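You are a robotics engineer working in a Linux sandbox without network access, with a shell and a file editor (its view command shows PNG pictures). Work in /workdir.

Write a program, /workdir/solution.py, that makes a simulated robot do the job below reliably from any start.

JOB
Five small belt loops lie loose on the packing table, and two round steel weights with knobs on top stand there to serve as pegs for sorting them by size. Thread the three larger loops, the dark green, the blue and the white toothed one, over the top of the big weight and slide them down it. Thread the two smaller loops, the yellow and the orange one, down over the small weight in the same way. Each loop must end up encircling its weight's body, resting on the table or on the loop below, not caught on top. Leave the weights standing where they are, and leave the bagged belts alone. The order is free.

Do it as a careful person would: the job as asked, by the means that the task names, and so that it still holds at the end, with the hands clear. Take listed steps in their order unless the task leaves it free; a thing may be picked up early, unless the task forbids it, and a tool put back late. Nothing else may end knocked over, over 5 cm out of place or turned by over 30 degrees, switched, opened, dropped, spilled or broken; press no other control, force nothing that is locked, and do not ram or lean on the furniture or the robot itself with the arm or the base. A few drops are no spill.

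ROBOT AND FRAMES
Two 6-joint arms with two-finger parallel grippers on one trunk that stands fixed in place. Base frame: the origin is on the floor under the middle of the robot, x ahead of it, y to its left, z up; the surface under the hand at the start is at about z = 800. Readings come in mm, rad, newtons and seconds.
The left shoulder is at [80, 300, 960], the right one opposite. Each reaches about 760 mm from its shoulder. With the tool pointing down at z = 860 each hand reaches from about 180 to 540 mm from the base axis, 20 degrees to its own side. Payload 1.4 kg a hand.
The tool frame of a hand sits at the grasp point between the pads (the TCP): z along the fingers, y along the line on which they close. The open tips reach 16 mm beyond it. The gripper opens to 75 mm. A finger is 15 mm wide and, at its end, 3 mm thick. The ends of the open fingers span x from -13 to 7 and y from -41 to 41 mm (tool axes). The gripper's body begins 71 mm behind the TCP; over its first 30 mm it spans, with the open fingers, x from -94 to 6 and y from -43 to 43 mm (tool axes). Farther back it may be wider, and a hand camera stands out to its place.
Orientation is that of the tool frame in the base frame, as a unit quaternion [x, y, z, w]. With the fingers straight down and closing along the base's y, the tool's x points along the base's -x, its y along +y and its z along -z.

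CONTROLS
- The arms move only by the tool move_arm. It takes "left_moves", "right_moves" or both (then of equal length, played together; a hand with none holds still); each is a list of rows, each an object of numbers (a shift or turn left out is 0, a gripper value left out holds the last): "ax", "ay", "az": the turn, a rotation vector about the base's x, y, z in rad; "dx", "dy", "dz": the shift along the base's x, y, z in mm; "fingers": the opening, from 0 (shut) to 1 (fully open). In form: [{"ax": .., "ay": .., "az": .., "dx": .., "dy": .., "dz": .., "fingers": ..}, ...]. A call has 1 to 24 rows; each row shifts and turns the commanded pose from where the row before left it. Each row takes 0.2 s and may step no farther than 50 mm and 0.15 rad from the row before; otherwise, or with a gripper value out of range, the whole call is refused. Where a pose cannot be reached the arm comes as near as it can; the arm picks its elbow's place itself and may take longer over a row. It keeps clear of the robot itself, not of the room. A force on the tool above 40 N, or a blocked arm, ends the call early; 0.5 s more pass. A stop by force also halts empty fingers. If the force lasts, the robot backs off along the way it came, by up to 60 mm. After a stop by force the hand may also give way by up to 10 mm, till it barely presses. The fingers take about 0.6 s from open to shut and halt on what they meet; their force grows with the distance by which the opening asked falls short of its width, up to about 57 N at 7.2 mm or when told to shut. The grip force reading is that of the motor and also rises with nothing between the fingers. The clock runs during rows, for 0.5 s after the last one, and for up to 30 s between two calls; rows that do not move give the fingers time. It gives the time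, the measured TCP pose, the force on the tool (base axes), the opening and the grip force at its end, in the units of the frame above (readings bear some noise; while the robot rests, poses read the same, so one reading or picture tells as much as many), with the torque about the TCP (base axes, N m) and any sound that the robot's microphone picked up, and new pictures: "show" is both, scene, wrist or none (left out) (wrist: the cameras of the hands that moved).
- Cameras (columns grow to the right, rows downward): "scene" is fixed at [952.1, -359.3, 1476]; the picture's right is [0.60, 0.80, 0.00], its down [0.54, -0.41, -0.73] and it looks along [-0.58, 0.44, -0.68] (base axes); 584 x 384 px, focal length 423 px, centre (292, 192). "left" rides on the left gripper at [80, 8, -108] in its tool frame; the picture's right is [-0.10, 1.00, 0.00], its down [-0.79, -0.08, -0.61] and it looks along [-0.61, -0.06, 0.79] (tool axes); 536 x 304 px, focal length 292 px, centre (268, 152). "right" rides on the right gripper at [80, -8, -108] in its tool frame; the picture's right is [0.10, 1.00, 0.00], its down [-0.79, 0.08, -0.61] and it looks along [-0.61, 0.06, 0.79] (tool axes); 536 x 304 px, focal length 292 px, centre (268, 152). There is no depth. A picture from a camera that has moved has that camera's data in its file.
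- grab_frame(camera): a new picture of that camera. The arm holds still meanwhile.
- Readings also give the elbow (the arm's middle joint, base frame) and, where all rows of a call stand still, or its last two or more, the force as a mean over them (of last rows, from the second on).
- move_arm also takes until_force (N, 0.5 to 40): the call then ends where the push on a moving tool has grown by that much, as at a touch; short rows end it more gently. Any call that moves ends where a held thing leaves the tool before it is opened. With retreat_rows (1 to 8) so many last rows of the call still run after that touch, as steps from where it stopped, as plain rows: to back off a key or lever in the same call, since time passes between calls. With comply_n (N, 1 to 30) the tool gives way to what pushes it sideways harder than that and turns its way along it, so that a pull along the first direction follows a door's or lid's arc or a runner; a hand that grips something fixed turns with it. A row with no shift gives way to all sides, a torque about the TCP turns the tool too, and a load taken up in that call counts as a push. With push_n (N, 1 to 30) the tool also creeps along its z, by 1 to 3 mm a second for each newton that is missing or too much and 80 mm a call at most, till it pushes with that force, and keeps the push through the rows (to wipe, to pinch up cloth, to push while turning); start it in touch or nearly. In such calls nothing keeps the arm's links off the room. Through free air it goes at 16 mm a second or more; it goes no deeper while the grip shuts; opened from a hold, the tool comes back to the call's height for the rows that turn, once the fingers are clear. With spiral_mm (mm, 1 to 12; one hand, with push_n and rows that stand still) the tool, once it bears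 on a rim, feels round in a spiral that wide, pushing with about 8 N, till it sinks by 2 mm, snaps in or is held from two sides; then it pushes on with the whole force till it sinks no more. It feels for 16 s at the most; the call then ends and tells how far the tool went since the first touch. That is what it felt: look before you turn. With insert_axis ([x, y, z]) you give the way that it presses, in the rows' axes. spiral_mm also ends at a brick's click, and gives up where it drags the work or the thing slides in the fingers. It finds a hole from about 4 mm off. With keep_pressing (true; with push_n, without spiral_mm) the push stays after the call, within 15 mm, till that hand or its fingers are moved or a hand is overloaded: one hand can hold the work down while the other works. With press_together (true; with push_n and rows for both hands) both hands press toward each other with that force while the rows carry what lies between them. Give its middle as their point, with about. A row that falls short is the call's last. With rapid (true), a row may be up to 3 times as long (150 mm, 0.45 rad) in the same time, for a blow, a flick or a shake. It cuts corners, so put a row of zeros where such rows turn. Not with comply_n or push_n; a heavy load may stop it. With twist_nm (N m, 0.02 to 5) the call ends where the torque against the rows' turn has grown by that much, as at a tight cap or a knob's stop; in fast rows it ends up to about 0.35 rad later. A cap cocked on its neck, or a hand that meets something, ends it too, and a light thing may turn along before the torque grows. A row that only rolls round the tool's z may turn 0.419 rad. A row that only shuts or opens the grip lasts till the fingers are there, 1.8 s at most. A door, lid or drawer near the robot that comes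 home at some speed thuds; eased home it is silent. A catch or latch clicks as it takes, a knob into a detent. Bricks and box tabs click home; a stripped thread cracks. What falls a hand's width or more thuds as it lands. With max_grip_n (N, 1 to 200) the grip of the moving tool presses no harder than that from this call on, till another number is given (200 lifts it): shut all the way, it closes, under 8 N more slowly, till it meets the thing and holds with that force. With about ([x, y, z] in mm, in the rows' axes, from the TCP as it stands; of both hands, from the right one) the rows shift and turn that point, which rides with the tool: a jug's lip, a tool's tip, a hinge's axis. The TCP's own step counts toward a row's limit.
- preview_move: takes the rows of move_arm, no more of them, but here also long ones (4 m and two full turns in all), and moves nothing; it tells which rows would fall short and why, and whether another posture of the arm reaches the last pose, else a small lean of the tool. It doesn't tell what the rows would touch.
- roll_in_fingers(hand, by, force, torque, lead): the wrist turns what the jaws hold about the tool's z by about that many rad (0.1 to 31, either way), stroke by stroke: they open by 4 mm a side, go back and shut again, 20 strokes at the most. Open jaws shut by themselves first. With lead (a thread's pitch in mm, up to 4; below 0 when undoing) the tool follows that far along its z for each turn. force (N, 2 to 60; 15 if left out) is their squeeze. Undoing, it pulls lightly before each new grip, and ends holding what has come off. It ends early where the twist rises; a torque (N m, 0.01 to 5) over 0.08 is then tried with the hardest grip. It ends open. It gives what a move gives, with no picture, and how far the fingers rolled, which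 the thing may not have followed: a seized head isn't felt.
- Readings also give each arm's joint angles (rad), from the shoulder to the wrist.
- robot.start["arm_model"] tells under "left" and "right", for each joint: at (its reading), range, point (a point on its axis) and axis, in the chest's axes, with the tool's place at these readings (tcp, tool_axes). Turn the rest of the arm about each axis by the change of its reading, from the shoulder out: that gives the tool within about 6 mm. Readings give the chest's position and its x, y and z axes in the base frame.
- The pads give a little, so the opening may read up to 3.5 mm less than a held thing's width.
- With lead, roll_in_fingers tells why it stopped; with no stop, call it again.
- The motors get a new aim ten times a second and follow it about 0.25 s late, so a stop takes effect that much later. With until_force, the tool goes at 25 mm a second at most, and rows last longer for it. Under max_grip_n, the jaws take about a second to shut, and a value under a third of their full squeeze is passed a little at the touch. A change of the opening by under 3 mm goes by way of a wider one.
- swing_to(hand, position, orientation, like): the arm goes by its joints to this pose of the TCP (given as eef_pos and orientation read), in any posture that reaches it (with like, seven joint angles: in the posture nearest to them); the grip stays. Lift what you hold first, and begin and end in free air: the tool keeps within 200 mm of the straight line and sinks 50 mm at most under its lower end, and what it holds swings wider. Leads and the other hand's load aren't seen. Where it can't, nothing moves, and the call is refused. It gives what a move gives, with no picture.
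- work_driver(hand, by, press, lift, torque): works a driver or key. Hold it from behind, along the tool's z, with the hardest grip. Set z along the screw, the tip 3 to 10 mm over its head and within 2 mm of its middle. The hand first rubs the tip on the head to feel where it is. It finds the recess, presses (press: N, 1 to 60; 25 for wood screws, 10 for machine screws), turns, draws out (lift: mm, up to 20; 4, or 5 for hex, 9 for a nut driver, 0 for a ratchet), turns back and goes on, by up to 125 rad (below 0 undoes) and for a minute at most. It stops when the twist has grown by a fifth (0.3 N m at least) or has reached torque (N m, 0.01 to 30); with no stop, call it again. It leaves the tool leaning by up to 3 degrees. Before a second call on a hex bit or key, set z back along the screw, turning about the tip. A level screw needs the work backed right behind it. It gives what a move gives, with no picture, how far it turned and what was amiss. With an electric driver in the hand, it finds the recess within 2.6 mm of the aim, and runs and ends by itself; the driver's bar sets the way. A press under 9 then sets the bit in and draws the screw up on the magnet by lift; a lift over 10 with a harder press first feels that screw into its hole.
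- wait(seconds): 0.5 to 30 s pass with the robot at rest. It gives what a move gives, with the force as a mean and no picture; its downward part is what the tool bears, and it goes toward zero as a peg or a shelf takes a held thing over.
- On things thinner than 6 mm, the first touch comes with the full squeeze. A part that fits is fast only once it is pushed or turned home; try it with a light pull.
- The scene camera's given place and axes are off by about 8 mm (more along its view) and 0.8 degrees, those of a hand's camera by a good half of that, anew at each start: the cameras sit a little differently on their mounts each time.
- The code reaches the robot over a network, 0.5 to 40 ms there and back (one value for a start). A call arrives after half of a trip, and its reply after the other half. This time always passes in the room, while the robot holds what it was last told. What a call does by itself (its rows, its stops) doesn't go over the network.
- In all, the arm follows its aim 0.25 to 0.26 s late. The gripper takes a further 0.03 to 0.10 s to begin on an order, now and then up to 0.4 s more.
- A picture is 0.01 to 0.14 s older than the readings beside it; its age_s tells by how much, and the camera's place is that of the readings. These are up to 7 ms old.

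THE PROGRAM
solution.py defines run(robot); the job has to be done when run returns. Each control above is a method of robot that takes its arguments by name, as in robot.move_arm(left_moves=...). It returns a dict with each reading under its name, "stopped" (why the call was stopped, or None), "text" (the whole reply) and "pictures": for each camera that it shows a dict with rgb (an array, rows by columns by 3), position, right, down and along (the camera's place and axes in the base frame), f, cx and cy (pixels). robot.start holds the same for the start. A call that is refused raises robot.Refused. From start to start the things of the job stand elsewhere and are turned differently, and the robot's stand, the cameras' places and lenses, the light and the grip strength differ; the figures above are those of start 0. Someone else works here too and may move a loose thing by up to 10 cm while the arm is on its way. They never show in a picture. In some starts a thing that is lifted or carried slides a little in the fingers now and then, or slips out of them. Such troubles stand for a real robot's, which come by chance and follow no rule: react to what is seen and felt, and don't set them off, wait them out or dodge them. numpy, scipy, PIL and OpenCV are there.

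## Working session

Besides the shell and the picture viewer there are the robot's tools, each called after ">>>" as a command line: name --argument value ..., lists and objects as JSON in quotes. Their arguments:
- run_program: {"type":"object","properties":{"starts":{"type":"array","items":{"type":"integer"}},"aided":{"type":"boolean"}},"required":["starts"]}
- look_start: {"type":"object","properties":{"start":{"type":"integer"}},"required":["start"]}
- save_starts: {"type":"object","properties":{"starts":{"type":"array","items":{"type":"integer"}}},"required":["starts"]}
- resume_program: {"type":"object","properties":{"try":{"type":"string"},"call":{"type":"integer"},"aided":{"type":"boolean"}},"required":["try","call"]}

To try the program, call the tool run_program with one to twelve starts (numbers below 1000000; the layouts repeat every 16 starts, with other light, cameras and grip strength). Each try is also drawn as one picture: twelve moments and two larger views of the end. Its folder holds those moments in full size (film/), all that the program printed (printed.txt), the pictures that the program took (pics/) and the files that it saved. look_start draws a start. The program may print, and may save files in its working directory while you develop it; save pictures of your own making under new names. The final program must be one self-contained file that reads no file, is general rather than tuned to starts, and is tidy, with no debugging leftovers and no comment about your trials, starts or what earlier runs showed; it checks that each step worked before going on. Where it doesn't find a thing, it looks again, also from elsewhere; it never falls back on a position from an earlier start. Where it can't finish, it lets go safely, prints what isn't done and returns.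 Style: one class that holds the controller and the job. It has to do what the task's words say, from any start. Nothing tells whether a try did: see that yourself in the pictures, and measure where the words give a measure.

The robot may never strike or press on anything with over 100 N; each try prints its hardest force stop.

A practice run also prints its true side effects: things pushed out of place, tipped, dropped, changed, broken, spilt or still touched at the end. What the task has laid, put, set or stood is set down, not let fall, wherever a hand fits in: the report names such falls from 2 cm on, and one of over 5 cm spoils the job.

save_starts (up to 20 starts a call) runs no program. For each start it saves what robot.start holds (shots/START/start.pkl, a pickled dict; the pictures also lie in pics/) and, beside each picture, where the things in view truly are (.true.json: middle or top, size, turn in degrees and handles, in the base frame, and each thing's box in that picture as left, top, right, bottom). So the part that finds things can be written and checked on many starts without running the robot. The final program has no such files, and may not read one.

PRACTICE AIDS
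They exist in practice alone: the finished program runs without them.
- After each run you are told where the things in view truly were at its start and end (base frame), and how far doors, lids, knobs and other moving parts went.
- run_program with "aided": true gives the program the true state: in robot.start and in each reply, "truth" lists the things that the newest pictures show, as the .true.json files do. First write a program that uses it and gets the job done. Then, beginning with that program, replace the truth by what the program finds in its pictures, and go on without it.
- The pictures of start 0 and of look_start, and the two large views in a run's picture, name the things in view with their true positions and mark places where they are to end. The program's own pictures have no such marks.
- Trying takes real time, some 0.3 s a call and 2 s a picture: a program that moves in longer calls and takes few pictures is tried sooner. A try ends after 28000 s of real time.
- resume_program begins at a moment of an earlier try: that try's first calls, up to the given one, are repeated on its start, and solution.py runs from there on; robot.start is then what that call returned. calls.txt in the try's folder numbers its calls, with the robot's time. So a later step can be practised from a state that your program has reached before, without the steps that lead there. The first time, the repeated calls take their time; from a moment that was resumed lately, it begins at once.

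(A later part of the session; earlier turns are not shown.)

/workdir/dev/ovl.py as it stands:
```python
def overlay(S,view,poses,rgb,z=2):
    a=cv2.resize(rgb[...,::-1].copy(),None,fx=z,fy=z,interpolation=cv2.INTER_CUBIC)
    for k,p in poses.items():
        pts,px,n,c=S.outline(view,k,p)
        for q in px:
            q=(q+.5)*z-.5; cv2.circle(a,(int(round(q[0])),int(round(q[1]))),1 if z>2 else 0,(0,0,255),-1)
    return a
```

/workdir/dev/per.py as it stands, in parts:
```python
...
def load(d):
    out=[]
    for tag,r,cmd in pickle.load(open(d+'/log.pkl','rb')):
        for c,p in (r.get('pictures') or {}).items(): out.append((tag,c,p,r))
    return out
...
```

```bash
cd /workdir && cat dev/debug.py dev/build.sh dev/tr.sh dev/vw.py dev/ed.py; ls dev; ls runs | tail -30
```

```text
import pickle, time, os, traceback
np.set_printoptions(precision=1, suppress=True, linewidth=200)
NAMES={'90 mm flat belt':'blue','90 mm timing belt':'white','green belt':'green','60 mm flat belt':'yellow','54 mm flat belt':'orange'}
def tkey(t):
    if t['name']=='check weight': return 'big' if t['size'][0]>50 else 'small'
    return NAMES.get(t['name'])
class Dev(LoopSorter):
    def __init__(s, robot):
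        s.f=open('trace.txt','w'); s.truth={}; s.nv=0; s.views=[]; s.calls=0; s.t0=time.time()
        super().__init__(robot)
    def say(s,*a): print('%3d %5.1f'%(s.calls,s.reading['time']),*a,file=s.f,flush=True)
    def play(s,hand,rows,**o):
        s.calls+=(len(rows)+23)//24
        try: super().play(hand,rows,**o)
        finally:
            if o.get('show'): s.note(s.reading)
    def note(s,r):
        for t in r.get('truth') or []:
            k=tkey(t)
            if k:
                old=s.truth.get(k)
                if old and k!=s.held and norm(np.subtract(old['centre'],t['centre']))>1.9: s.say('   TRUTH',k,old['centre'],'->',t['centre'],'tilt',t['tilt'])
                s.truth[k]=t
    def scene(s):
        s.calls+=1; r=s.robot.grab_frame(camera='scene'); s.note(r); return s.view(r['pictures']['scene'])
    def view(s,pic,hand=None):
        v=super().view(pic,hand); s.nv+=1; v['n']=s.nv; v['rgb']=pic['rgb']; v['fits']={}
        s.views.append(dict(n=s.nv,pic={k:pic[k] for k in ('rgb','position','right','down','along','f','cx','cy')},hand=hand,measured=hand and s.measured(hand),fix=hand and s.fix[hand].copy(),
            opening=hand and s.opening(hand),place=dict(s.place),truth=dict(s.truth),held=s.held,threaded=list(s.threaded),matches=[]))
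        return v
    def match(s,view,name,prior,spread):
        pose,share=super().match(view,name,prior,spread)
        s.views[view['n']-1]['matches'].append(dict(name=name,prior=prior,spread=np.array(spread,float),pose=pose,share=share,cam=view['pose'].copy(),tool=view.get('tool'),place=dict(s.place)))
        if not getattr(s,'quiet',0):
            o=offset(pose,prior); s.say('   match v%d'%view['n'],name,'%.2f'%share,o[:3],np.degrees(o[3:]),'n',len(s.outline(view,name,pose)[0]),'sp %.1f'%spread[0])
        return pose,share
    def discover(s,view,name,*a,**k):
        s.quiet=1; r=super().discover(view,name,*a,**k); s.quiet=0
        s.say('discover v%d'%view['n'],view['hand'],name,r and s.place[name][:3,3],s.truth.get(name,{}).get('centre')); return r
    def follow(s,view,name,slack):
        r=super().follow(view,name,slack); h=view['hand']
        if r and s.held and name in s.truth and s.held in s.truth and name in WEIGHTS:
            mid=lambda k:apply(s.place[k],np.array([[0,0,THINGS[k]['height']/2]]))[0]
            s.say('   rel seen',mid(s.held)-mid(name),'true',np.subtract(s.truth[s.held]['centre'],s.truth[name]['centre']),'tilt %.1f'%np.degrees(np.arccos(min(1,s.place[s.held][2,2]))),s.truth[s.held]['tilt'],'fix',s.fix[h][:3],np.degrees(s.fix[h][3:]))
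        elif r: s.say('   fix',s.fix[h][:3],np.degrees(s.fix[h][3:]))
        return r
    def move(s,hand,goal,step=30.0,opening=None,touching=False):
        m=super().move(hand,goal,step,opening,touching)
        s.say('move',hand[0],goal[:3,3],'lean %.0f'%np.degrees(np.arccos(min(1,-goal[2,2]))),'hd %.0f'%np.degrees(heading(goal)),'miss',m,'rot %.1f'%np.degrees(norm(offset(goal,s.tool(hand))[3:])),'F',s.reading[hand+'_wrist_force'],'op',s.opening(hand),'T' if touching else '')
        return m
    def grip(s,hand,opening):
        super().grip(hand,opening); s.say('grip %.1f'%opening,'->',s.opening(hand))
    def choose(s,name,spot=None):
        r=super().choose(name,spot); p=r[1]
        s.say('CHOOSE',name,spot,r[0],'lean %.0f'%np.degrees(np.arccos(min(1,-p[2,2]))),'nu %.0f'%np.degrees(np.arccos(abs(p[0,1]))),'excess %.0f'%r[2]); return r
    def descent(s,hand):
        r=super().descent(hand); s.say('DESCENT',s.held,*[(p[:3,3],round(float(q),1)) for p,q in r]); return r
    def finish(s):
        s.scene()
        s.say('end real %.0f'%(time.time()-s.t0), 'leads', {h:(1000*l).round().tolist() for h,l in s.lead.items()})
        pickle.dump(s.views,open('views.pkl','wb'))
def run(robot):
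    d=Dev(robot)
    _i=Setback.__init__
    def init(e,*a): Exception.__init__(e,*a); d.say('SETBACK',*a)
    Setback.__init__=init
    try: (globals().get('experiment') or Dev.run)(d)
    finally: d.finish()
#!/bin/bash
cd /workdir
if [ "$1" = final ]; then cat src/a_head.py src/b_vision.py src/c_arm.py src/d_job.py src/z_tail.py > solution.py
else cat src/a_head.py src/b_vision.py src/c_arm.py src/d_job.py dev/debug.py $1 > solution.py; fi
python3 -m py_compile solution.py && wc -l solution.py
#!/bin/bash
# tr.sh run start from to
awk -v a=${3:-0} -v b=${4:-9999} '$1>=a && $1<=b' /workdir/runs/$1_start$2/trace.txt | sed -e 's/  */ /g' -e 's/\[ /[/g' -e 's/ \]/]/g' | cut -c1-${5:-150}
import sys,pickle
sys.path.insert(0,'.'); exec(''.join(open('src/%s.py'%n).read() for n in ('a_head','b_vision'))+open('dev/ovl.py').read())
V=pickle.load(open(glob_dir+'/views.pkl','rb')) if 0 else None
import glob
d=sorted(glob.glob('runs/%s'%sys.argv[1].replace(':','_start') if ':' in sys.argv[1] else 'runs/%s*'%sys.argv[1]))[0]; V=pickle.load(open(d+'/views.pkl','rb')); ims=[]
z=2 if len(sys.argv)<=4 else 1.4
for n in sys.argv[2:]:
    e=V[int(n)-1]; S=LoopSorter.__new__(LoopSorter); S.opening=lambda h:e['opening']; S.tool=S.measured=lambda h:np.eye(4)
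    v=S.view(e['pic'],e['hand']); a=cv2.resize(e['pic']['rgb'][...,::-1].copy(),None,fx=z,fy=z,interpolation=cv2.INTER_CUBIC)
    best={}
    for m in e['matches']:
        if m['name'] not in best or m['share']>best[m['name']]['share']: best[m['name']]=m
    for m in best.values():
        v['pose']=m['cam']; v['tool']=m['tool']; S.place=m['place']
        for q in S.outline(v,m['name'],m['pose'])[1]:
            q=(q+.5)*z-.5; cv2.circle(a,(int(round(q[0])),int(round(q[1]))),1,(0,0,255) if m['share']>.42 else (255,0,255),-1)
    cv2.putText(a,'v'+n+' '+' '.join('%s %.2f'%(k,m['share']) for k,m in best.items()),(4,a.shape[0]-8),0,.5,(0,255,255),1); ims.append(a)
H=max(a.shape[0] for a in ims); W=max(a.shape[1] for a in ims)
ims=[np.pad(a,((0,H-a.shape[0]),(0,W-a.shape[1]),(0,0))) for a in ims]
c=1 if z==2 else 2
while len(ims)%c: ims.append(ims[0]*0)
cv2.imwrite('view/s.png',np.vstack([np.hstack(ims[i:i+c]) for i in range(0,len(ims),c)]))
A,B,C,D=['/workdir/src/'+n for n in ('a_head.py','b_vision.py','c_arm.py','d_job.py')]
def sub(path, old, new):
    s=open(path).read(); assert s.count(old)==1,(path,old[:60],s.count(old)); open(path,'w').write(s.replace(old,new))
def method(path, name, new):
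    import re
    s=open(path).read(); i=s.index('    def %s('%name)
    m=re.search(r'\n\n(    def |    @static|    # ---)|\Z', s[i:]); j=i+m.start()
    open(path,'w').write(s[:i]+new.strip('\n')+(s[j:] if j<len(s) else '\n'))
att.py
base.py
build.sh
cal1.py
cal2.py
cal3.py
cal4.py
crop.py
debug.py
e1.py
e10.py
e11.py
e12.py
e13.py
e2.py
e3.py
e4.py
e5.py
e6.py
e7.py
e8.py
e9.py
ed.py
fr.py
hex.py
hex2.py
kin.py
mk.sh
ovl.py
per.py
sheet.py
show.sh
src_022
t_crop.py
t_fr.py
t_fr2.py
t_hand.py
t_ik.py
t_one.py
t_plan.py
t_re.py
t_scene.py
tr.sh
vis0.py
vw.py
x1.py
016_start8
017_start3
018_start21
018_start34
018_start47
018_start8
019_start0
020_start0
020_start5
021_start0
021_start5
022_start0
023_start1
023_start10
023_start2
023_start3
023_start4
023_start9
024_start16
024_start19
024_start20
024_start22
024_start23
024_start24
024_start26
024_start27
024_start28
024_start29
024_start30
024_start31
```

```bash
cd /workdir && ls runs/024_start23; grep -n -i "came down" runs/024_start23/trace.txt | head; cat runs/024_start23/printed.txt | tail -30
```

```text
calls.txt
film
film.png
pics
printed.txt
solution.py
trace.txt
views.pkl
110: 61  97.7 SETBACK the fingers came down on something at the orange loop
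124: 70 110.3 SETBACK the fingers came down on something at the orange loop
139: 80 123.6 SETBACK the fingers came down on something at the orange loop
156: 91 140.3 SETBACK the fingers came down on something at the yellow loop
170:100 156.8 SETBACK the fingers came down on something at the yellow loop
184:109 173.4 SETBACK the fingers came down on something at the yellow loop
199:118 190.0 SETBACK the fingers came down on something at the yellow loop
211:125 201.4 SETBACK the fingers came down on something at the yellow loop
227:135 218.9 SETBACK the fingers came down on something at the yellow loop
242:145 235.8 SETBACK the fingers came down on something at the yellow loop
Setback: the fingers came down on something at the orange loop.
Setback: the fingers came down on something at the orange loop.
Setback: the fingers came down on something at the orange loop.
Setback: the fingers came down on something at the yellow loop.
Setback: the fingers came down on something at the yellow loop.
Setback: the fingers came down on something at the yellow loop.
Setback: the fingers came down on something at the yellow loop.
Setback: the fingers came down on something at the yellow loop.
Setback: the fingers came down on something at the yellow loop.
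Setback: the fingers came down on something at the yellow loop.
Setback: the fingers came down on something at the yellow loop.
Setback: the fingers came down on something at the yellow loop.
Setback: the fingers came down on something at the yellow loop.
Setback: the fingers came down on something at the yellow loop.
Done: the blue loop lies round the body of the big weight.
Done: the white loop lies round the body of the big weight.
Not done: the orange loop is not on the small weight.
Not done: the yellow loop is not on the small weight.
Not done in full: the green loop lies round the neck of the big weight, on its shoulder. Its hole is narrower than the body.
```

```bash
cd /workdir && dev/tr.sh 024 23 50 101 190
```

```text
 50 78.8 grip 11.6 -> 11.5
 51 80.7 move r [498.6 -9. 903.8] lean 23 hd 50 miss [-0.8 -0.5 2.9] rot 0.1 F [-5.3, -3.2, -2.0] op 11.5 
 52 82.5 move r [490.2 -62.3 903.4] lean 18 hd 29 miss [1.1 -1.3 -0.6] rot 0.4 F [6.1, 3.5, 0.8] op 75.0 
 53 83.2 TRUTH white [540.0, -39.0, 826.0] -> [540.0, -39.0, 824.0] tilt 0
 53 83.2 match v15 big 0.79 [4.6 -4.4 0.2] [-0.4 -0.4 0.] n 213 sp 11.8
 53 83.2 fix [-10.8 6.6 -2.6] [-1.7 -0.2 -0.]
 53 83.2 match v15 green 0.81 [-0.2 -1. -1.9] [-0.1 -0.3 -4.] n 115 sp 15.0
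 53 83.2 match v15 white 0.58 [0. 0.5 0.1] [0.4 -0.2 0.] n 105 sp 4.0
 53 83.2 CHOOSE orange None left lean 0 nu 80 excess -30
 54 88.0 move r [300. -380. 950.] lean 0 hd -17 miss [1.5 1.6 -0.6] rot 0.6 F [2.5, -0.8, 0.1] op 75.0 
 55 89.4 move l [336. 330.6 902.] lean 0 hd 6 miss [0.5 -1.9 2.6] rot 0.4 F [-0.1, -0.5, 0.4] op 75.0 
 56 90.1 match v16 orange 0.80 [16.4 -9.7 -14.6] [1.6 3. -0.] n 118 sp 24.7
 56 90.1 fix [-22.3 12.9 12.] [-1.6 -3. -0.]
 56 90.1 CHOOSE orange None left lean 0 nu 80 excess -36
 57 91.9 move l [355.9 355.5 902.] lean 0 hd 10 miss [1.5 -0.9 -0.3] rot 0.4 F [-4.6, -0.3, -0.3] op 30.1 
 58 93.8 move l [355.9 355.5 837.6] lean 0 hd 10 miss [0.9 3.6 3.6] rot 0.4 F [3.0, 0.5, 0.4] op 30.1 
 59 94.5 match v17 orange 0.78 [-2.3 2.6 -0.1] [0.1 -0.4 -0.] n 97 sp 5.8
 59 94.5 fix [-19.8 10.3 12.1] [-1.7 -2.6 0.]
 60 95.8 move l [355.9 355.5 837.6] lean 0 hd 10 miss [-0.6 2.4 1.1] rot 0.2 F [3.1, 0.1, -1.5] op 30.1 
 61 97.7 move l [355.9 355.5 806.] lean 0 hd 10 miss [-2.2 1.9 -21.3] rot 0.5 F [3.7, -1.2, 15.8] op 30.1 T
 61 97.7 SETBACK the fingers came down on something at the orange loop
 62 99.8 move l [358.1 353.6 902.1] lean 1 hd 10 miss [-0.1 -1.5 0.6] rot 0.6 F [-3.4, -0.8, -2.3] op 30.1 
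 63 101.2 move l [300. 380. 950.] lean 0 hd 17 miss [0.5 -1. -0.5] rot 0.3 F [6.1, 0.5, 1.0] op 30.1 
 64 101.2 discover v18 None orange [358.7 333.1 800.] [377.0, 322.0, 804.0]
 64 101.2 CHOOSE orange None left lean 0 nu 80 excess -39
 65 103.1 move l [335.9 330.6 902.] lean 0 hd 6 miss [1.2 2.1 3.2] rot 0.6 F [-4.3, -0.2, 0.5] op 75.0 
 66 103.8 match v19 orange 0.87 [2.6 -0.5 0.1] [0.2 0.1 0.] n 118 sp 12.3
 66 103.8 fix [-22.5 11.1 12.] [-1.8 -2.7 0.]
 66 103.8 CHOOSE orange None left lean 0 nu 80 excess -37
 67 105.5 move l [355.8 355.5 902.] lean 0 hd 10 miss [1. -0.5 1.6] rot 0.3 F [-4.5, 0.1, -1.3] op 29.8 
 68 107.4 move l [355.8 355.5 837.6] lean 0 hd 10 miss [1.1 -0.3 1.1] rot 0.4 F [-0.6, 0.4, 0.9] op 29.8 
 69 108.1 match v20 orange 0.83 [-2.8 1. 0.1] [-0. -0.2 -0.] n 97 sp 5.6
 69 108.1 fix [-19.5 10.1 11.9] [-1.8 -2.5 0.]
 70 110.3 move l [355.8 355.5 806.] lean 0 hd 10 miss [-1.5 -0.5 -21.3] rot 0.4 F [2.7, -0.1, 13.7] op 29.8 T
 70 110.3 SETBACK the fingers came down on something at the orange loop
 71 112.5 move l [357.4 356. 902.1] lean 0 hd 10 miss [-1.6 -0.9 -0.8] rot 0.3 F [0.3, -0.5, -1.9] op 29.8 
 72 113.8 move l [300. 380. 950.] lean 0 hd 17 miss [0.8 -1.1 -0.3] rot 0.6 F [3.6, 1.1, 1.5] op 29.8 
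 73 113.8 discover v21 None orange [358.8 333.1 800.] [377.0, 322.0, 804.0]
 73 113.8 CHOOSE orange None left lean 0 nu 80 excess -39
 74 115.6 move l [335.9 330.5 902.] lean 0 hd 6 miss [0.9 -0.9 -0.1] rot 0.5 F [-6.5, 1.1, -0.7] op 74.7 
 75 116.3 match v22 orange 0.90 [2.3 -1.2 -0.3] [0.1 0.1 0.] n 118 sp 12.3
 75 116.3 fix [-22. 11.5 12.2] [-1.9 -2.6 0.]
 75 116.3 CHOOSE orange None left lean 0 nu 80 excess -37
 76 118.0 move l [355.9 355.5 902.] lean 0 hd 10 miss [0.3 -0.8 0.7] rot 0.3 F [-3.5, -0.2, -0.2] op 30.6 
 77 119.9 move l [355.9 355.5 837.6] lean 0 hd 10 miss [-0.4 0.1 0.3] rot 0.2 F [0.7, 0.9, 1.0] op 30.6 
 78 120.7 match v23 orange 0.82 [-2.3 1.2 0.1] [-0. -0.2 -0.] n 99 sp 5.6
 78 120.7 fix [-19.5 10.3 12.1] [-1.9 -2.4 0.]
 79 121.9 move l [355.9 355.5 837.6] lean 0 hd 10 miss [1.2 -0.3 1.7] rot 0.3 F [5.1, 0.8, -0.9] op 30.6 
 80 123.6 move l [355.9 355.5 806.] lean 0 hd 10 miss [-0.4 -0.9 -21.4] rot 0.5 F [-0.1, -0.3, 13.6] op 30.6 T
 80 123.6 SETBACK the fingers came down on something at the orange loop
 81 125.8 move l [356.3 356.4 902.1] lean 0 hd 10 miss [-0.3 0.2 0.1] rot 0.1 F [0.5, -0.5, -1.5] op 30.6 
 82 127.1 move l [300. 380. 950.] lean 0 hd 17 miss [-1. -1.2 -0.9] rot 0.6 F [3.4, 0.6, 0.6] op 30.6 
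 83 127.1 discover v24 None orange [358.8 333.1 800.] [377.0, 322.0, 804.0]
 83 127.1 discover v24 None small [448.1 119.1 800.] [466.0, 110.0, 819.0]
 83 127.1 CHOOSE yellow None left lean 0 nu 50 excess -40
 84 131.1 move l [361.3 111.3 902.] lean 0 hd -32 miss [0.7 1. 0.2] rot 0.2 F [-3.3, 1.9, -0.4] op 74.7 
 85 131.8 match v25 yellow 0.86 [-8.6 2.3 2.5] [0.2 -1.4 0.] n 120 sp 18.5
 85 131.8 fix [-8.5 8.3 9.8] [-2. -1. 0.]
 85 131.8 CHOOSE yellow None left lean 0 nu 50 excess -45
 86 133.6 move l [365.4 79.2 902.] lean 0 hd -40 miss [1.3 1.3 -0.7] rot 0.1 F [-2.8, 2.5, -1.2] op 30.1 
 87 135.5 move l [365.4 79.2 841.8] lean 0 hd -40 miss [0.8 0.8 -1.6] rot 0.2 F [-0.5, 0.6, 1.2] op 30.1 
 88 136.2 match v26 yellow 0.76 [3.5 -0.9 -0.] [-0. -0.5 0.] n 97 sp 5.7
 88 136.2 fix [-11.7 9.1 9.9] [-2. -0.5 0.]
 89 137.5 move l [365.4 79.2 841.8] lean 0 hd -40 miss [-1.4 2.8 -0.8] rot 0.4 F [-3.7, 2.6, 0.3] op 30.1 
 90 138.4 move l [365.4 79.2 841.8] lean 0 hd -40 miss [0.7 0.7 1.5] rot 0.2 F [-1.0, 0.5, -1.2] op 30.1 
 91 140.3 move l [365.4 79.2 806.] lean 0 hd -40 miss [-0.3 1.5 -21.4] rot 0.5 F [1.6, -1.8, 10.9] op 30.1 T
 91 140.3 SETBACK the fingers came down on something at the yellow loop
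 92 142.5 move l [365.7 77.7 902.2] lean 0 hd -40 miss [-1.1 0. 1.] rot 0.6 F [0.0, -1.0, -1.9] op 30.1 
 93 145.8 move l [300. 380. 950.] lean 0 hd 17 miss [3. -2.9 -0.6] rot 0.4 F [-3.4, -1.4, -2.6] op 30.1 
 94 145.8 discover v27 None orange [358.8 333.1 800.] [377.0, 322.0, 804.0]
 94 145.8 CHOOSE yellow None left lean 0 nu 50 excess -45
 95 149.4 move l [361.3 111.3 902.] lean 0 hd -32 miss [-0.5 -0.5 -0.1] rot 0.4 F [-4.5, 3.3, -1.9] op 75.0 
 96 150.2 match v28 yellow 0.85 [-3.8 0.3 -0.2] [0.3 0.3 -0.] n 121 sp 23.3
 96 150.2 fix [-8.4 9.3 10.] [-2.2 -0.8 0.]
 96 150.2 CHOOSE yellow None left lean 0 nu 50 excess -45
 97 151.7 move l [365.4 79.2 902.] lean 0 hd -40 miss [0.1 0.9 -2.5] rot 0.1 F [-5.7, 4.8, -1.3] op 30.6 
 98 153.7 move l [365.4 79.2 841.8] lean 0 hd -40 miss [-0.4 -0. -0.4] rot 0.3 F [1.0, -1.4, 1.0] op 30.6 
 99 154.4 match v29 yellow 0.76 [3.4 -0.4 0.1] [-0.1 -0.4 0.] n 98 sp 5.7
 99 154.4 fix [-11.5 9.6 10.] [-2.1 -0.4 0.1]
100 156.8 move l [365.4 79.2 806.] lean 0 hd -40 miss [0.9 0.9 -21.5] rot 0.2 F [0.0, -1.0, 12.2] op 30.4 T
100 156.8 SETBACK the fingers came down on something at the yellow loop
101 159.0 move l [364.5 78.3 902.1] lean 0 hd -40 miss [-0.3 -1.4 0.9] rot 0.4 F [0.6, -0.3, -2.5] op 30.6 
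```

```bash
cd /workdir && grep -n SETBACK runs/024_start26/trace.txt | head -30; dev/tr.sh 024 26 22 52 190
```

```text
32: 19  31.2 SETBACK the white loop is not seen in the fingers
36: 21  33.5 SETBACK the white loop is not seen in the fingers
40: 23  35.6 SETBACK the white loop is not seen in the fingers
119: 73 114.4 SETBACK the white loop is not seen in the fingers
124: 76 118.6 SETBACK the white loop is not seen in the fingers
128: 78 120.6 SETBACK the white loop is not seen in the fingers
147: 92 143.3 SETBACK the white loop is not under the hand
265:161 272.3 SETBACK the right hand did not get where it was sent
268:163 277.1 SETBACK the right hand did not get where it was sent
271:165 282.0 SETBACK the right hand did not get where it was sent
311:193 338.7 SETBACK the big weight is not where it was
348:219 391.2 SETBACK the big weight is not where it was
385:245 442.7 SETBACK the big weight is not where it was
423:272 490.4 SETBACK the big weight is not where it was
 22 34.9 move r [542.9 -189. 911.1] lean 35 hd 22 miss [-0.9 0.9 0.3] rot 0.2 F [5.9, 0.7, 0.9] op 2.1 
 23 35.6 match v6 white 0.41 [3.1 -1.7 2.4] [0.8 0.5 0.] n 101 sp 5.0
 23 35.6 match v6 white 0.41 [5.9 -1. 2.8] [0.9 2.7 -0.] n 98 sp 10.0
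 23 35.6 SETBACK the white loop is not seen in the fingers
 25 37.9 move r [402.4 -228.7 911.1] lean 35 hd 10 miss [-0.8 0.1 -0.6] rot 0.5 F [4.0, 0.9, -0.7] op 2.1 
 26 39.9 move r [402.4 -228.7 840.1] lean 35 hd 10 miss [3.2 -0.3 3.3] rot 0.7 F [1.1, -0.4, 2.2] op 2.1 
 27 41.4 move r [402.4 -228.7 818.1] lean 35 hd 10 miss [1.6 0.5 2.2] rot 0.5 F [1.1, 0.5, 3.3] op 2.1 T
 28 42.6 grip 7.1 -> 6.3
 29 44.9 move r [400.8 -229.8 903.2] lean 35 hd 10 miss [0.5 0.2 -0.3] rot 0.4 F [-1.5, 0.7, -3.5] op 6.3 
 30 47.5 move r [300. -380. 950.] lean 0 hd -17 miss [1.2 -1.2 1.9] rot 0.4 F [-3.2, 1.8, -1.2] op 6.3 
 31 47.5 TRUTH white [561.0, -239.0, 903.0] -> [411.0, -281.0, 808.0] tilt 0
 31 47.5 discover v8 None big [583.3 -82.7 800.] [581.0, -89.0, 833.0]
 31 47.5 CHOOSE blue None right lean 35 nu 80 excess -0
 32 51.0 move r [470.4 -194.7 902.6] lean 6 hd 14 miss [1.2 -1.4 -0.3] rot 0.3 F [-3.9, -1.7, -0.4] op 74.8 
 33 51.7 match v9 blue 0.64 [-2.5 9.1 5.7] [0.4 0.7 -0.] n 119 sp 20.9
 33 51.7 fix [-0.2 9.4 -2.1] [1.9 -4.5 0.]
 33 51.7 CHOOSE blue None right lean 35 nu 70 excess -3
 34 53.3 move r [470.5 -201.7 903.1] lean 6 hd 15 miss [-0.6 -0.3 -0.3] rot 0.3 F [7.0, 0.7, 0.0] op 74.8 
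 35 55.2 move r [483.7 -152.7 903.1] lean 35 hd 20 miss [0.4 -0.7 0.3] rot 0.2 F [4.3, 1.7, -0.5] op 30.2 
 36 57.0 move r [483.7 -152.7 846.6] lean 35 hd 20 miss [1.4 -0.1 1.4] rot 0.3 F [1.1, 0.5, 2.3] op 30.2 
 37 57.7 match v10 blue 0.65 [-1.1 -1.1 -10.7] [0.6 0.2 0.] n 92 sp 7.2
 37 57.7 fix [0.8 11. 3.9] [1.4 -4.7 0.1]
 38 59.2 move r [483.7 -152.7 842.3] lean 35 hd 20 miss [1.6 -1.2 1.9] rot 0.3 F [-2.5, 0.2, 0.9] op 30.2 
 39 61.1 move r [483.7 -152.7 807.1] lean 35 hd 20 miss [1.1 -1.4 -3.6] rot 0.3 F [-3.1, -0.8, 5.2] op 30.2 T
 40 62.1 move r [483.7 -152.7 813.9] lean 35 hd 20 miss [0.9 -1.4 1.7] rot 0.5 F [-0.3, -0.4, -2.2] op 30.2 T
 41 63.5 grip 0.0 -> 1.7
 42 66.0 move r [484. -151. 910.6] lean 35 hd 20 miss [0. -0.2 1.] rot 0.0 F [0.5, 0.6, -2.2] op 1.7 
 43 67.4 move r [541.6 -189.1 910.6] lean 35 hd 23 miss [1.6 -0.5 1.1] rot 0.3 F [-5.0, -0.5, -0.7] op 1.7 
 44 68.1 match v11 blue 0.73 [-6.8 -2. 6.6] [-0.1 -0.6 -0.] n 84 sp 5.0
 44 68.1 match v11 big 0.78 [2.7 1.3 -3.5] [0.3 0.3 -0.] n 230 sp 11.3
 44 68.1 rel seen [-33.4 -141.7 70.6] true [-29. -142. 71.] tilt 1.0 1 fix [-2.6 10.3 7.7] [1.1 -5. 0.1]
 44 68.1 match v11 green 0.29 [-0.6 -1.8 -1.5] [0. 0.3 -0.8] n 80 sp 15.0
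 44 68.1 DESCENT blue (array([0., 0., 74.]), 8.1) (array([0. , 0. , 49.1]), 8.1) (array([-5.5, 2.5, 12.]), 2.1)
 45 71.0 move r [560.3 -53.4 904.3] lean 34 hd 40 miss [-2.7 0.3 -5.9] rot 0.4 F [5.9, 3.2, 1.9] op 1.7 
 46 72.2 move r [560.3 -53.4 892.3] lean 34 hd 40 miss [-1.3 -0. -5.5] rot 0.6 F [4.8, 1.3, 1.1] op 1.7 
 47 73.0 match v12 blue 0.74 [0. -0. -0.1] [-0.1 0. -0.] n 84 sp 5.0
 47 73.0 match v12 big 0.59 [-1.6 -2.7 2.1] [-0.8 -0.8 -0.] n 78 sp 6.8
 47 73.0 rel seen [4.2 1.6 52.2] true [4. 2. 52.] tilt 0.9 1 fix [0.4 11.6 6.4] [1.8 -4.2 0.]
 48 74.6 move r [560.2 -53.4 892.4] lean 35 hd 40 miss [0.7 1.7 5.8] rot 0.8 F [3.3, 0.5, -1.5] op 1.7 
 49 75.6 move r [560.2 -53.4 892.4] lean 35 hd 40 miss [0.4 1.3 3.3] rot 0.3 F [6.7, 2.0, 0.5] op 1.7 
 50 77.2 move r [560.2 -53.4 867.5] lean 35 hd 40 miss [-0.8 0.5 -1.5] rot 0.4 F [-0.7, 0.1, 1.2] op 1.7 
 51 77.9 match v13 blue 0.70 [-0.1 0.3 -0.5] [-0.3 0.2 -0.] n 74 sp 5.0
 51 77.9 match v13 big 0.68 [-1. 0.6 -0.2] [0.3 -0. 0.] n 100 sp 2.6
 51 77.9 rel seen [1.8 -0.4 25.2] true [1. -1. 26.] tilt 0.6 1 fix [1.4 11.4 6.4] [1.5 -4.2 0.1]
 52 80.8 move r [554.8 -51.3 830.9] lean 35 hd 40 miss [0.2 -0.6 -1.6] rot 0.0 F [-0.7, 0.3, 1.8] op 1.7 T
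```

```bash
cd /workdir && dev/tr.sh 024 26 0 21 190; python3 dev/vw.py 024:26 3 4 6
```

```text
 1 1.2 move l [397.8 299.7 902.3] lean 0 hd -0 miss [-0.2 -0.1 -1.5] rot 0.2 F [-0.5, 0.2, -2.2] op 75.0 
 2 2.9 move l [300. 380. 950.] lean 0 hd 17 miss [-2. -0.3 -0.7] rot 0.4 F [2.9, 1.2, 1.7] op 75.0 
 3 4.1 move r [396.6 -300.6 902.3] lean 0 hd -0 miss [0.7 0.3 -1.1] rot 0.2 F [-0.3, 0.5, -1.5] op 75.0 
 4 5.8 move r [300. -380. 950.] lean 0 hd -17 miss [1.2 0.2 -0.4] rot 0.6 F [3.6, 0.0, 0.6] op 75.0 
 5 5.8 discover v1 None blue [502.5 -186.4 800.] [501.0, -193.0, 808.0]
 5 5.8 discover v1 None white [491.2 -61.5 800.] [490.0, -70.0, 808.0]
 5 5.8 discover v1 None orange [419.6 236.5 800.] [417.0, 225.0, 804.0]
 5 5.8 discover v1 None yellow [485.4 54.2 800.] [483.0, 44.0, 806.0]
 5 5.8 discover v1 None green [673.5 -147.5 800.] [670.0, -154.0, 806.0]
 5 5.8 discover v1 None big [584.7 -82.7 800.] [581.0, -89.0, 833.0]
 5 5.8 discover v1 None small [594.2 187.4 800.] [590.0, 176.0, 819.0]
 5 5.8 CHOOSE white None right lean 30 nu 60 excess -4
 6 12.5 move r [462.3 -77.5 902.6] lean 6 hd 29 miss [-1.1 -2.9 -5.9] rot 0.8 F [7.1, 3.3, 2.9] op 75.0 
 7 13.3 match v2 white 0.64 [-5.5 -21.1 0.1] [-2. 2.6 -0.] n 146 sp 27.9
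 7 13.3 fix [0.7 17.4 -1.1] [2. -2.6 -0.]
 7 13.3 match v2 yellow 0.62 [2.1 -0.7 -1.5] [0.1 0.1 -0.] n 82 sp 15.0
 7 13.3 CHOOSE white None right lean 35 nu 60 excess -0
 8 16.1 move r [467. -31.7 903.1] lean 35 hd 30 miss [0.1 -1.1 -0.5] rot 0.3 F [0.6, -0.2, 0.9] op 30.4 
 9 17.9 move r [467. -31.7 847.1] lean 35 hd 30 miss [0.5 1.4 1.6] rot 0.3 F [-0.1, 0.2, 1.7] op 30.4 
 10 18.6 match v3 white 0.64 [1. -0.7 -9.6] [-0.3 1.2 -0.] n 123 sp 6.6
 10 18.6 fix [-1.5 17.8 3.9] [2.3 -3.8 0.]
 11 20.1 move r [467. -31.7 842.9] lean 35 hd 30 miss [3.9 1.5 2.8] rot 0.7 F [-4.7, -2.2, 0.3] op 30.4 
 12 21.1 move r [467. -31.7 842.9] lean 35 hd 30 miss [1.1 -0.8 1.6] rot 0.1 F [-3.1, -1.3, -0.2] op 30.4 
 13 23.0 move r [467. -31.7 807.1] lean 35 hd 30 miss [0.9 -0.2 -4.7] rot 0.2 F [-1.4, 0.1, 6.2] op 30.2 T
 14 24.0 move r [467. -31.7 815.6] lean 35 hd 30 miss [2.1 0.3 3.] rot 0.6 F [-0.2, -0.2, -3.0] op 30.4 T
 15 25.0 move r [467. -31.7 815.6] lean 35 hd 30 miss [-1. -1.7 -2.] rot 0.5 F [1.1, 1.2, -1.9] op 30.4 
 16 26.1 grip 0.0 -> 2.1
 17 28.5 move r [468.1 -30. 911.3] lean 35 hd 30 miss [0.6 0.3 2.3] rot 0.2 F [-0.8, -0.8, -2.8] op 2.1 
 18 30.5 move r [542.9 -189. 911.1] lean 35 hd 22 miss [-0.1 1.5 1.4] rot 0.4 F [-4.6, 0.3, -1.1] op 2.1 
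 19 31.2 match v4 white 0.40 [3.2 -1.3 2.8] [0.9 1.5 -0.] n 100 sp 5.0
 19 31.2 match v4 white 0.40 [3.7 -1.4 2.5] [0.8 1.2 0.] n 100 sp 10.0
 19 31.2 SETBACK the white loop is not seen in the fingers
 20 32.7 move r [542.9 -189. 911.1] lean 35 hd 22 miss [-0.6 -0.5 0.2] rot 0.1 F [3.6, 0.2, -0.5] op 2.1 
 21 33.5 match v5 white 0.41 [3.1 -1.5 2.6] [0.7 0.9 -0.] n 100 sp 5.0
 21 33.5 match v5 white 0.40 [4.1 -1.7 2.1] [0.8 0.8 -0.] n 101 sp 10.0
 21 33.5 SETBACK the white loop is not seen in the fingers
```

View /workdir/view/s.png

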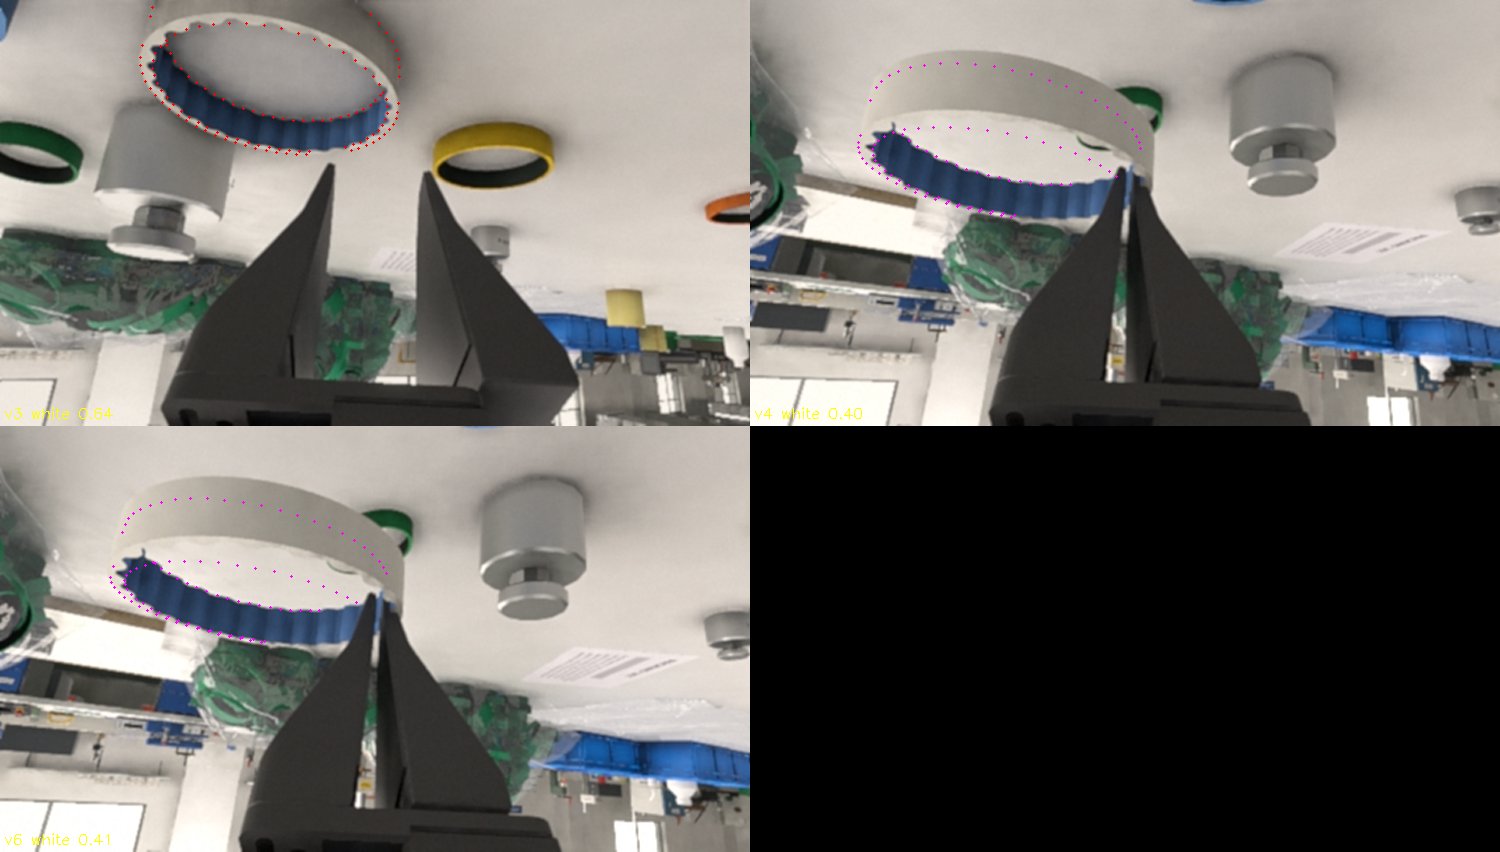

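```bash
cd /workdir && ls shots | head -40; head -30 dev/t_fr.py; cat > /tmp/f1.py <<'E'
import pickle,cv2,numpy as np,glob
ims=[]
for st in (0,3,7):
    s=pickle.load(open('shots/%d/start.pkl'%st,'rb'))
    row=[]
    for h in ('left','right'):
        a=s['pictures'][h]['rgb'][90:304,100:440,::-1]
        row.append(cv2.resize(a,None,fx=2.2,fy=2.2,interpolation=cv2.INTER_CUBIC))
    ims.append(np.hstack(row))
cv2.imwrite('view/s.png',np.vstack(ims))
E
python3 /tmp/f1.py
```

```text
0
1
10
11
12
13
14
15
2
3
4
5
6
7
8
9
import pickle,numpy as np,cv2
img=np.full((4*260,6*300,3),255,np.uint8)
row=0
for d in ('runs/020_start0','runs/020_start5'):
    L=pickle.load(open(d+'/log.pkl','rb'))
    for h in ('right','left'):
        for j in range(6):
            ox,oy=j*300+150,row*260+130
            cv2.line(img,(ox-140,oy),(ox+140,oy),(200,200,200)); cv2.line(img,(ox,oy-120),(ox,oy+120),(200,200,200))
            for t in range(-40,41,10): cv2.line(img,(ox+int(t*3.5),oy-3),(ox+int(t*3.5),oy+3),(0,0,0)); cv2.line(img,(ox-3,oy+int(t*4)),(ox+3,oy+int(t*4)),(0,0,0))
            for e in L:
                if e[0]!=h: continue
                x=(e[4]-e[1])[j]*1000; y=(e[5]-e[1])[j]*1000; prev=(e[2]-e[1])[j]*1000
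                col=(0,160,0) if e[3] is None else (0,0,255) if abs(x-prev)>0 and np.sign(x)==np.sign(prev) else (255,0,0)
                cv2.circle(img,(ox+int(x*3.5),oy-int(y*4)),2,col,-1)
        row+=1
cv2.imwrite('view/s.png',img)
```

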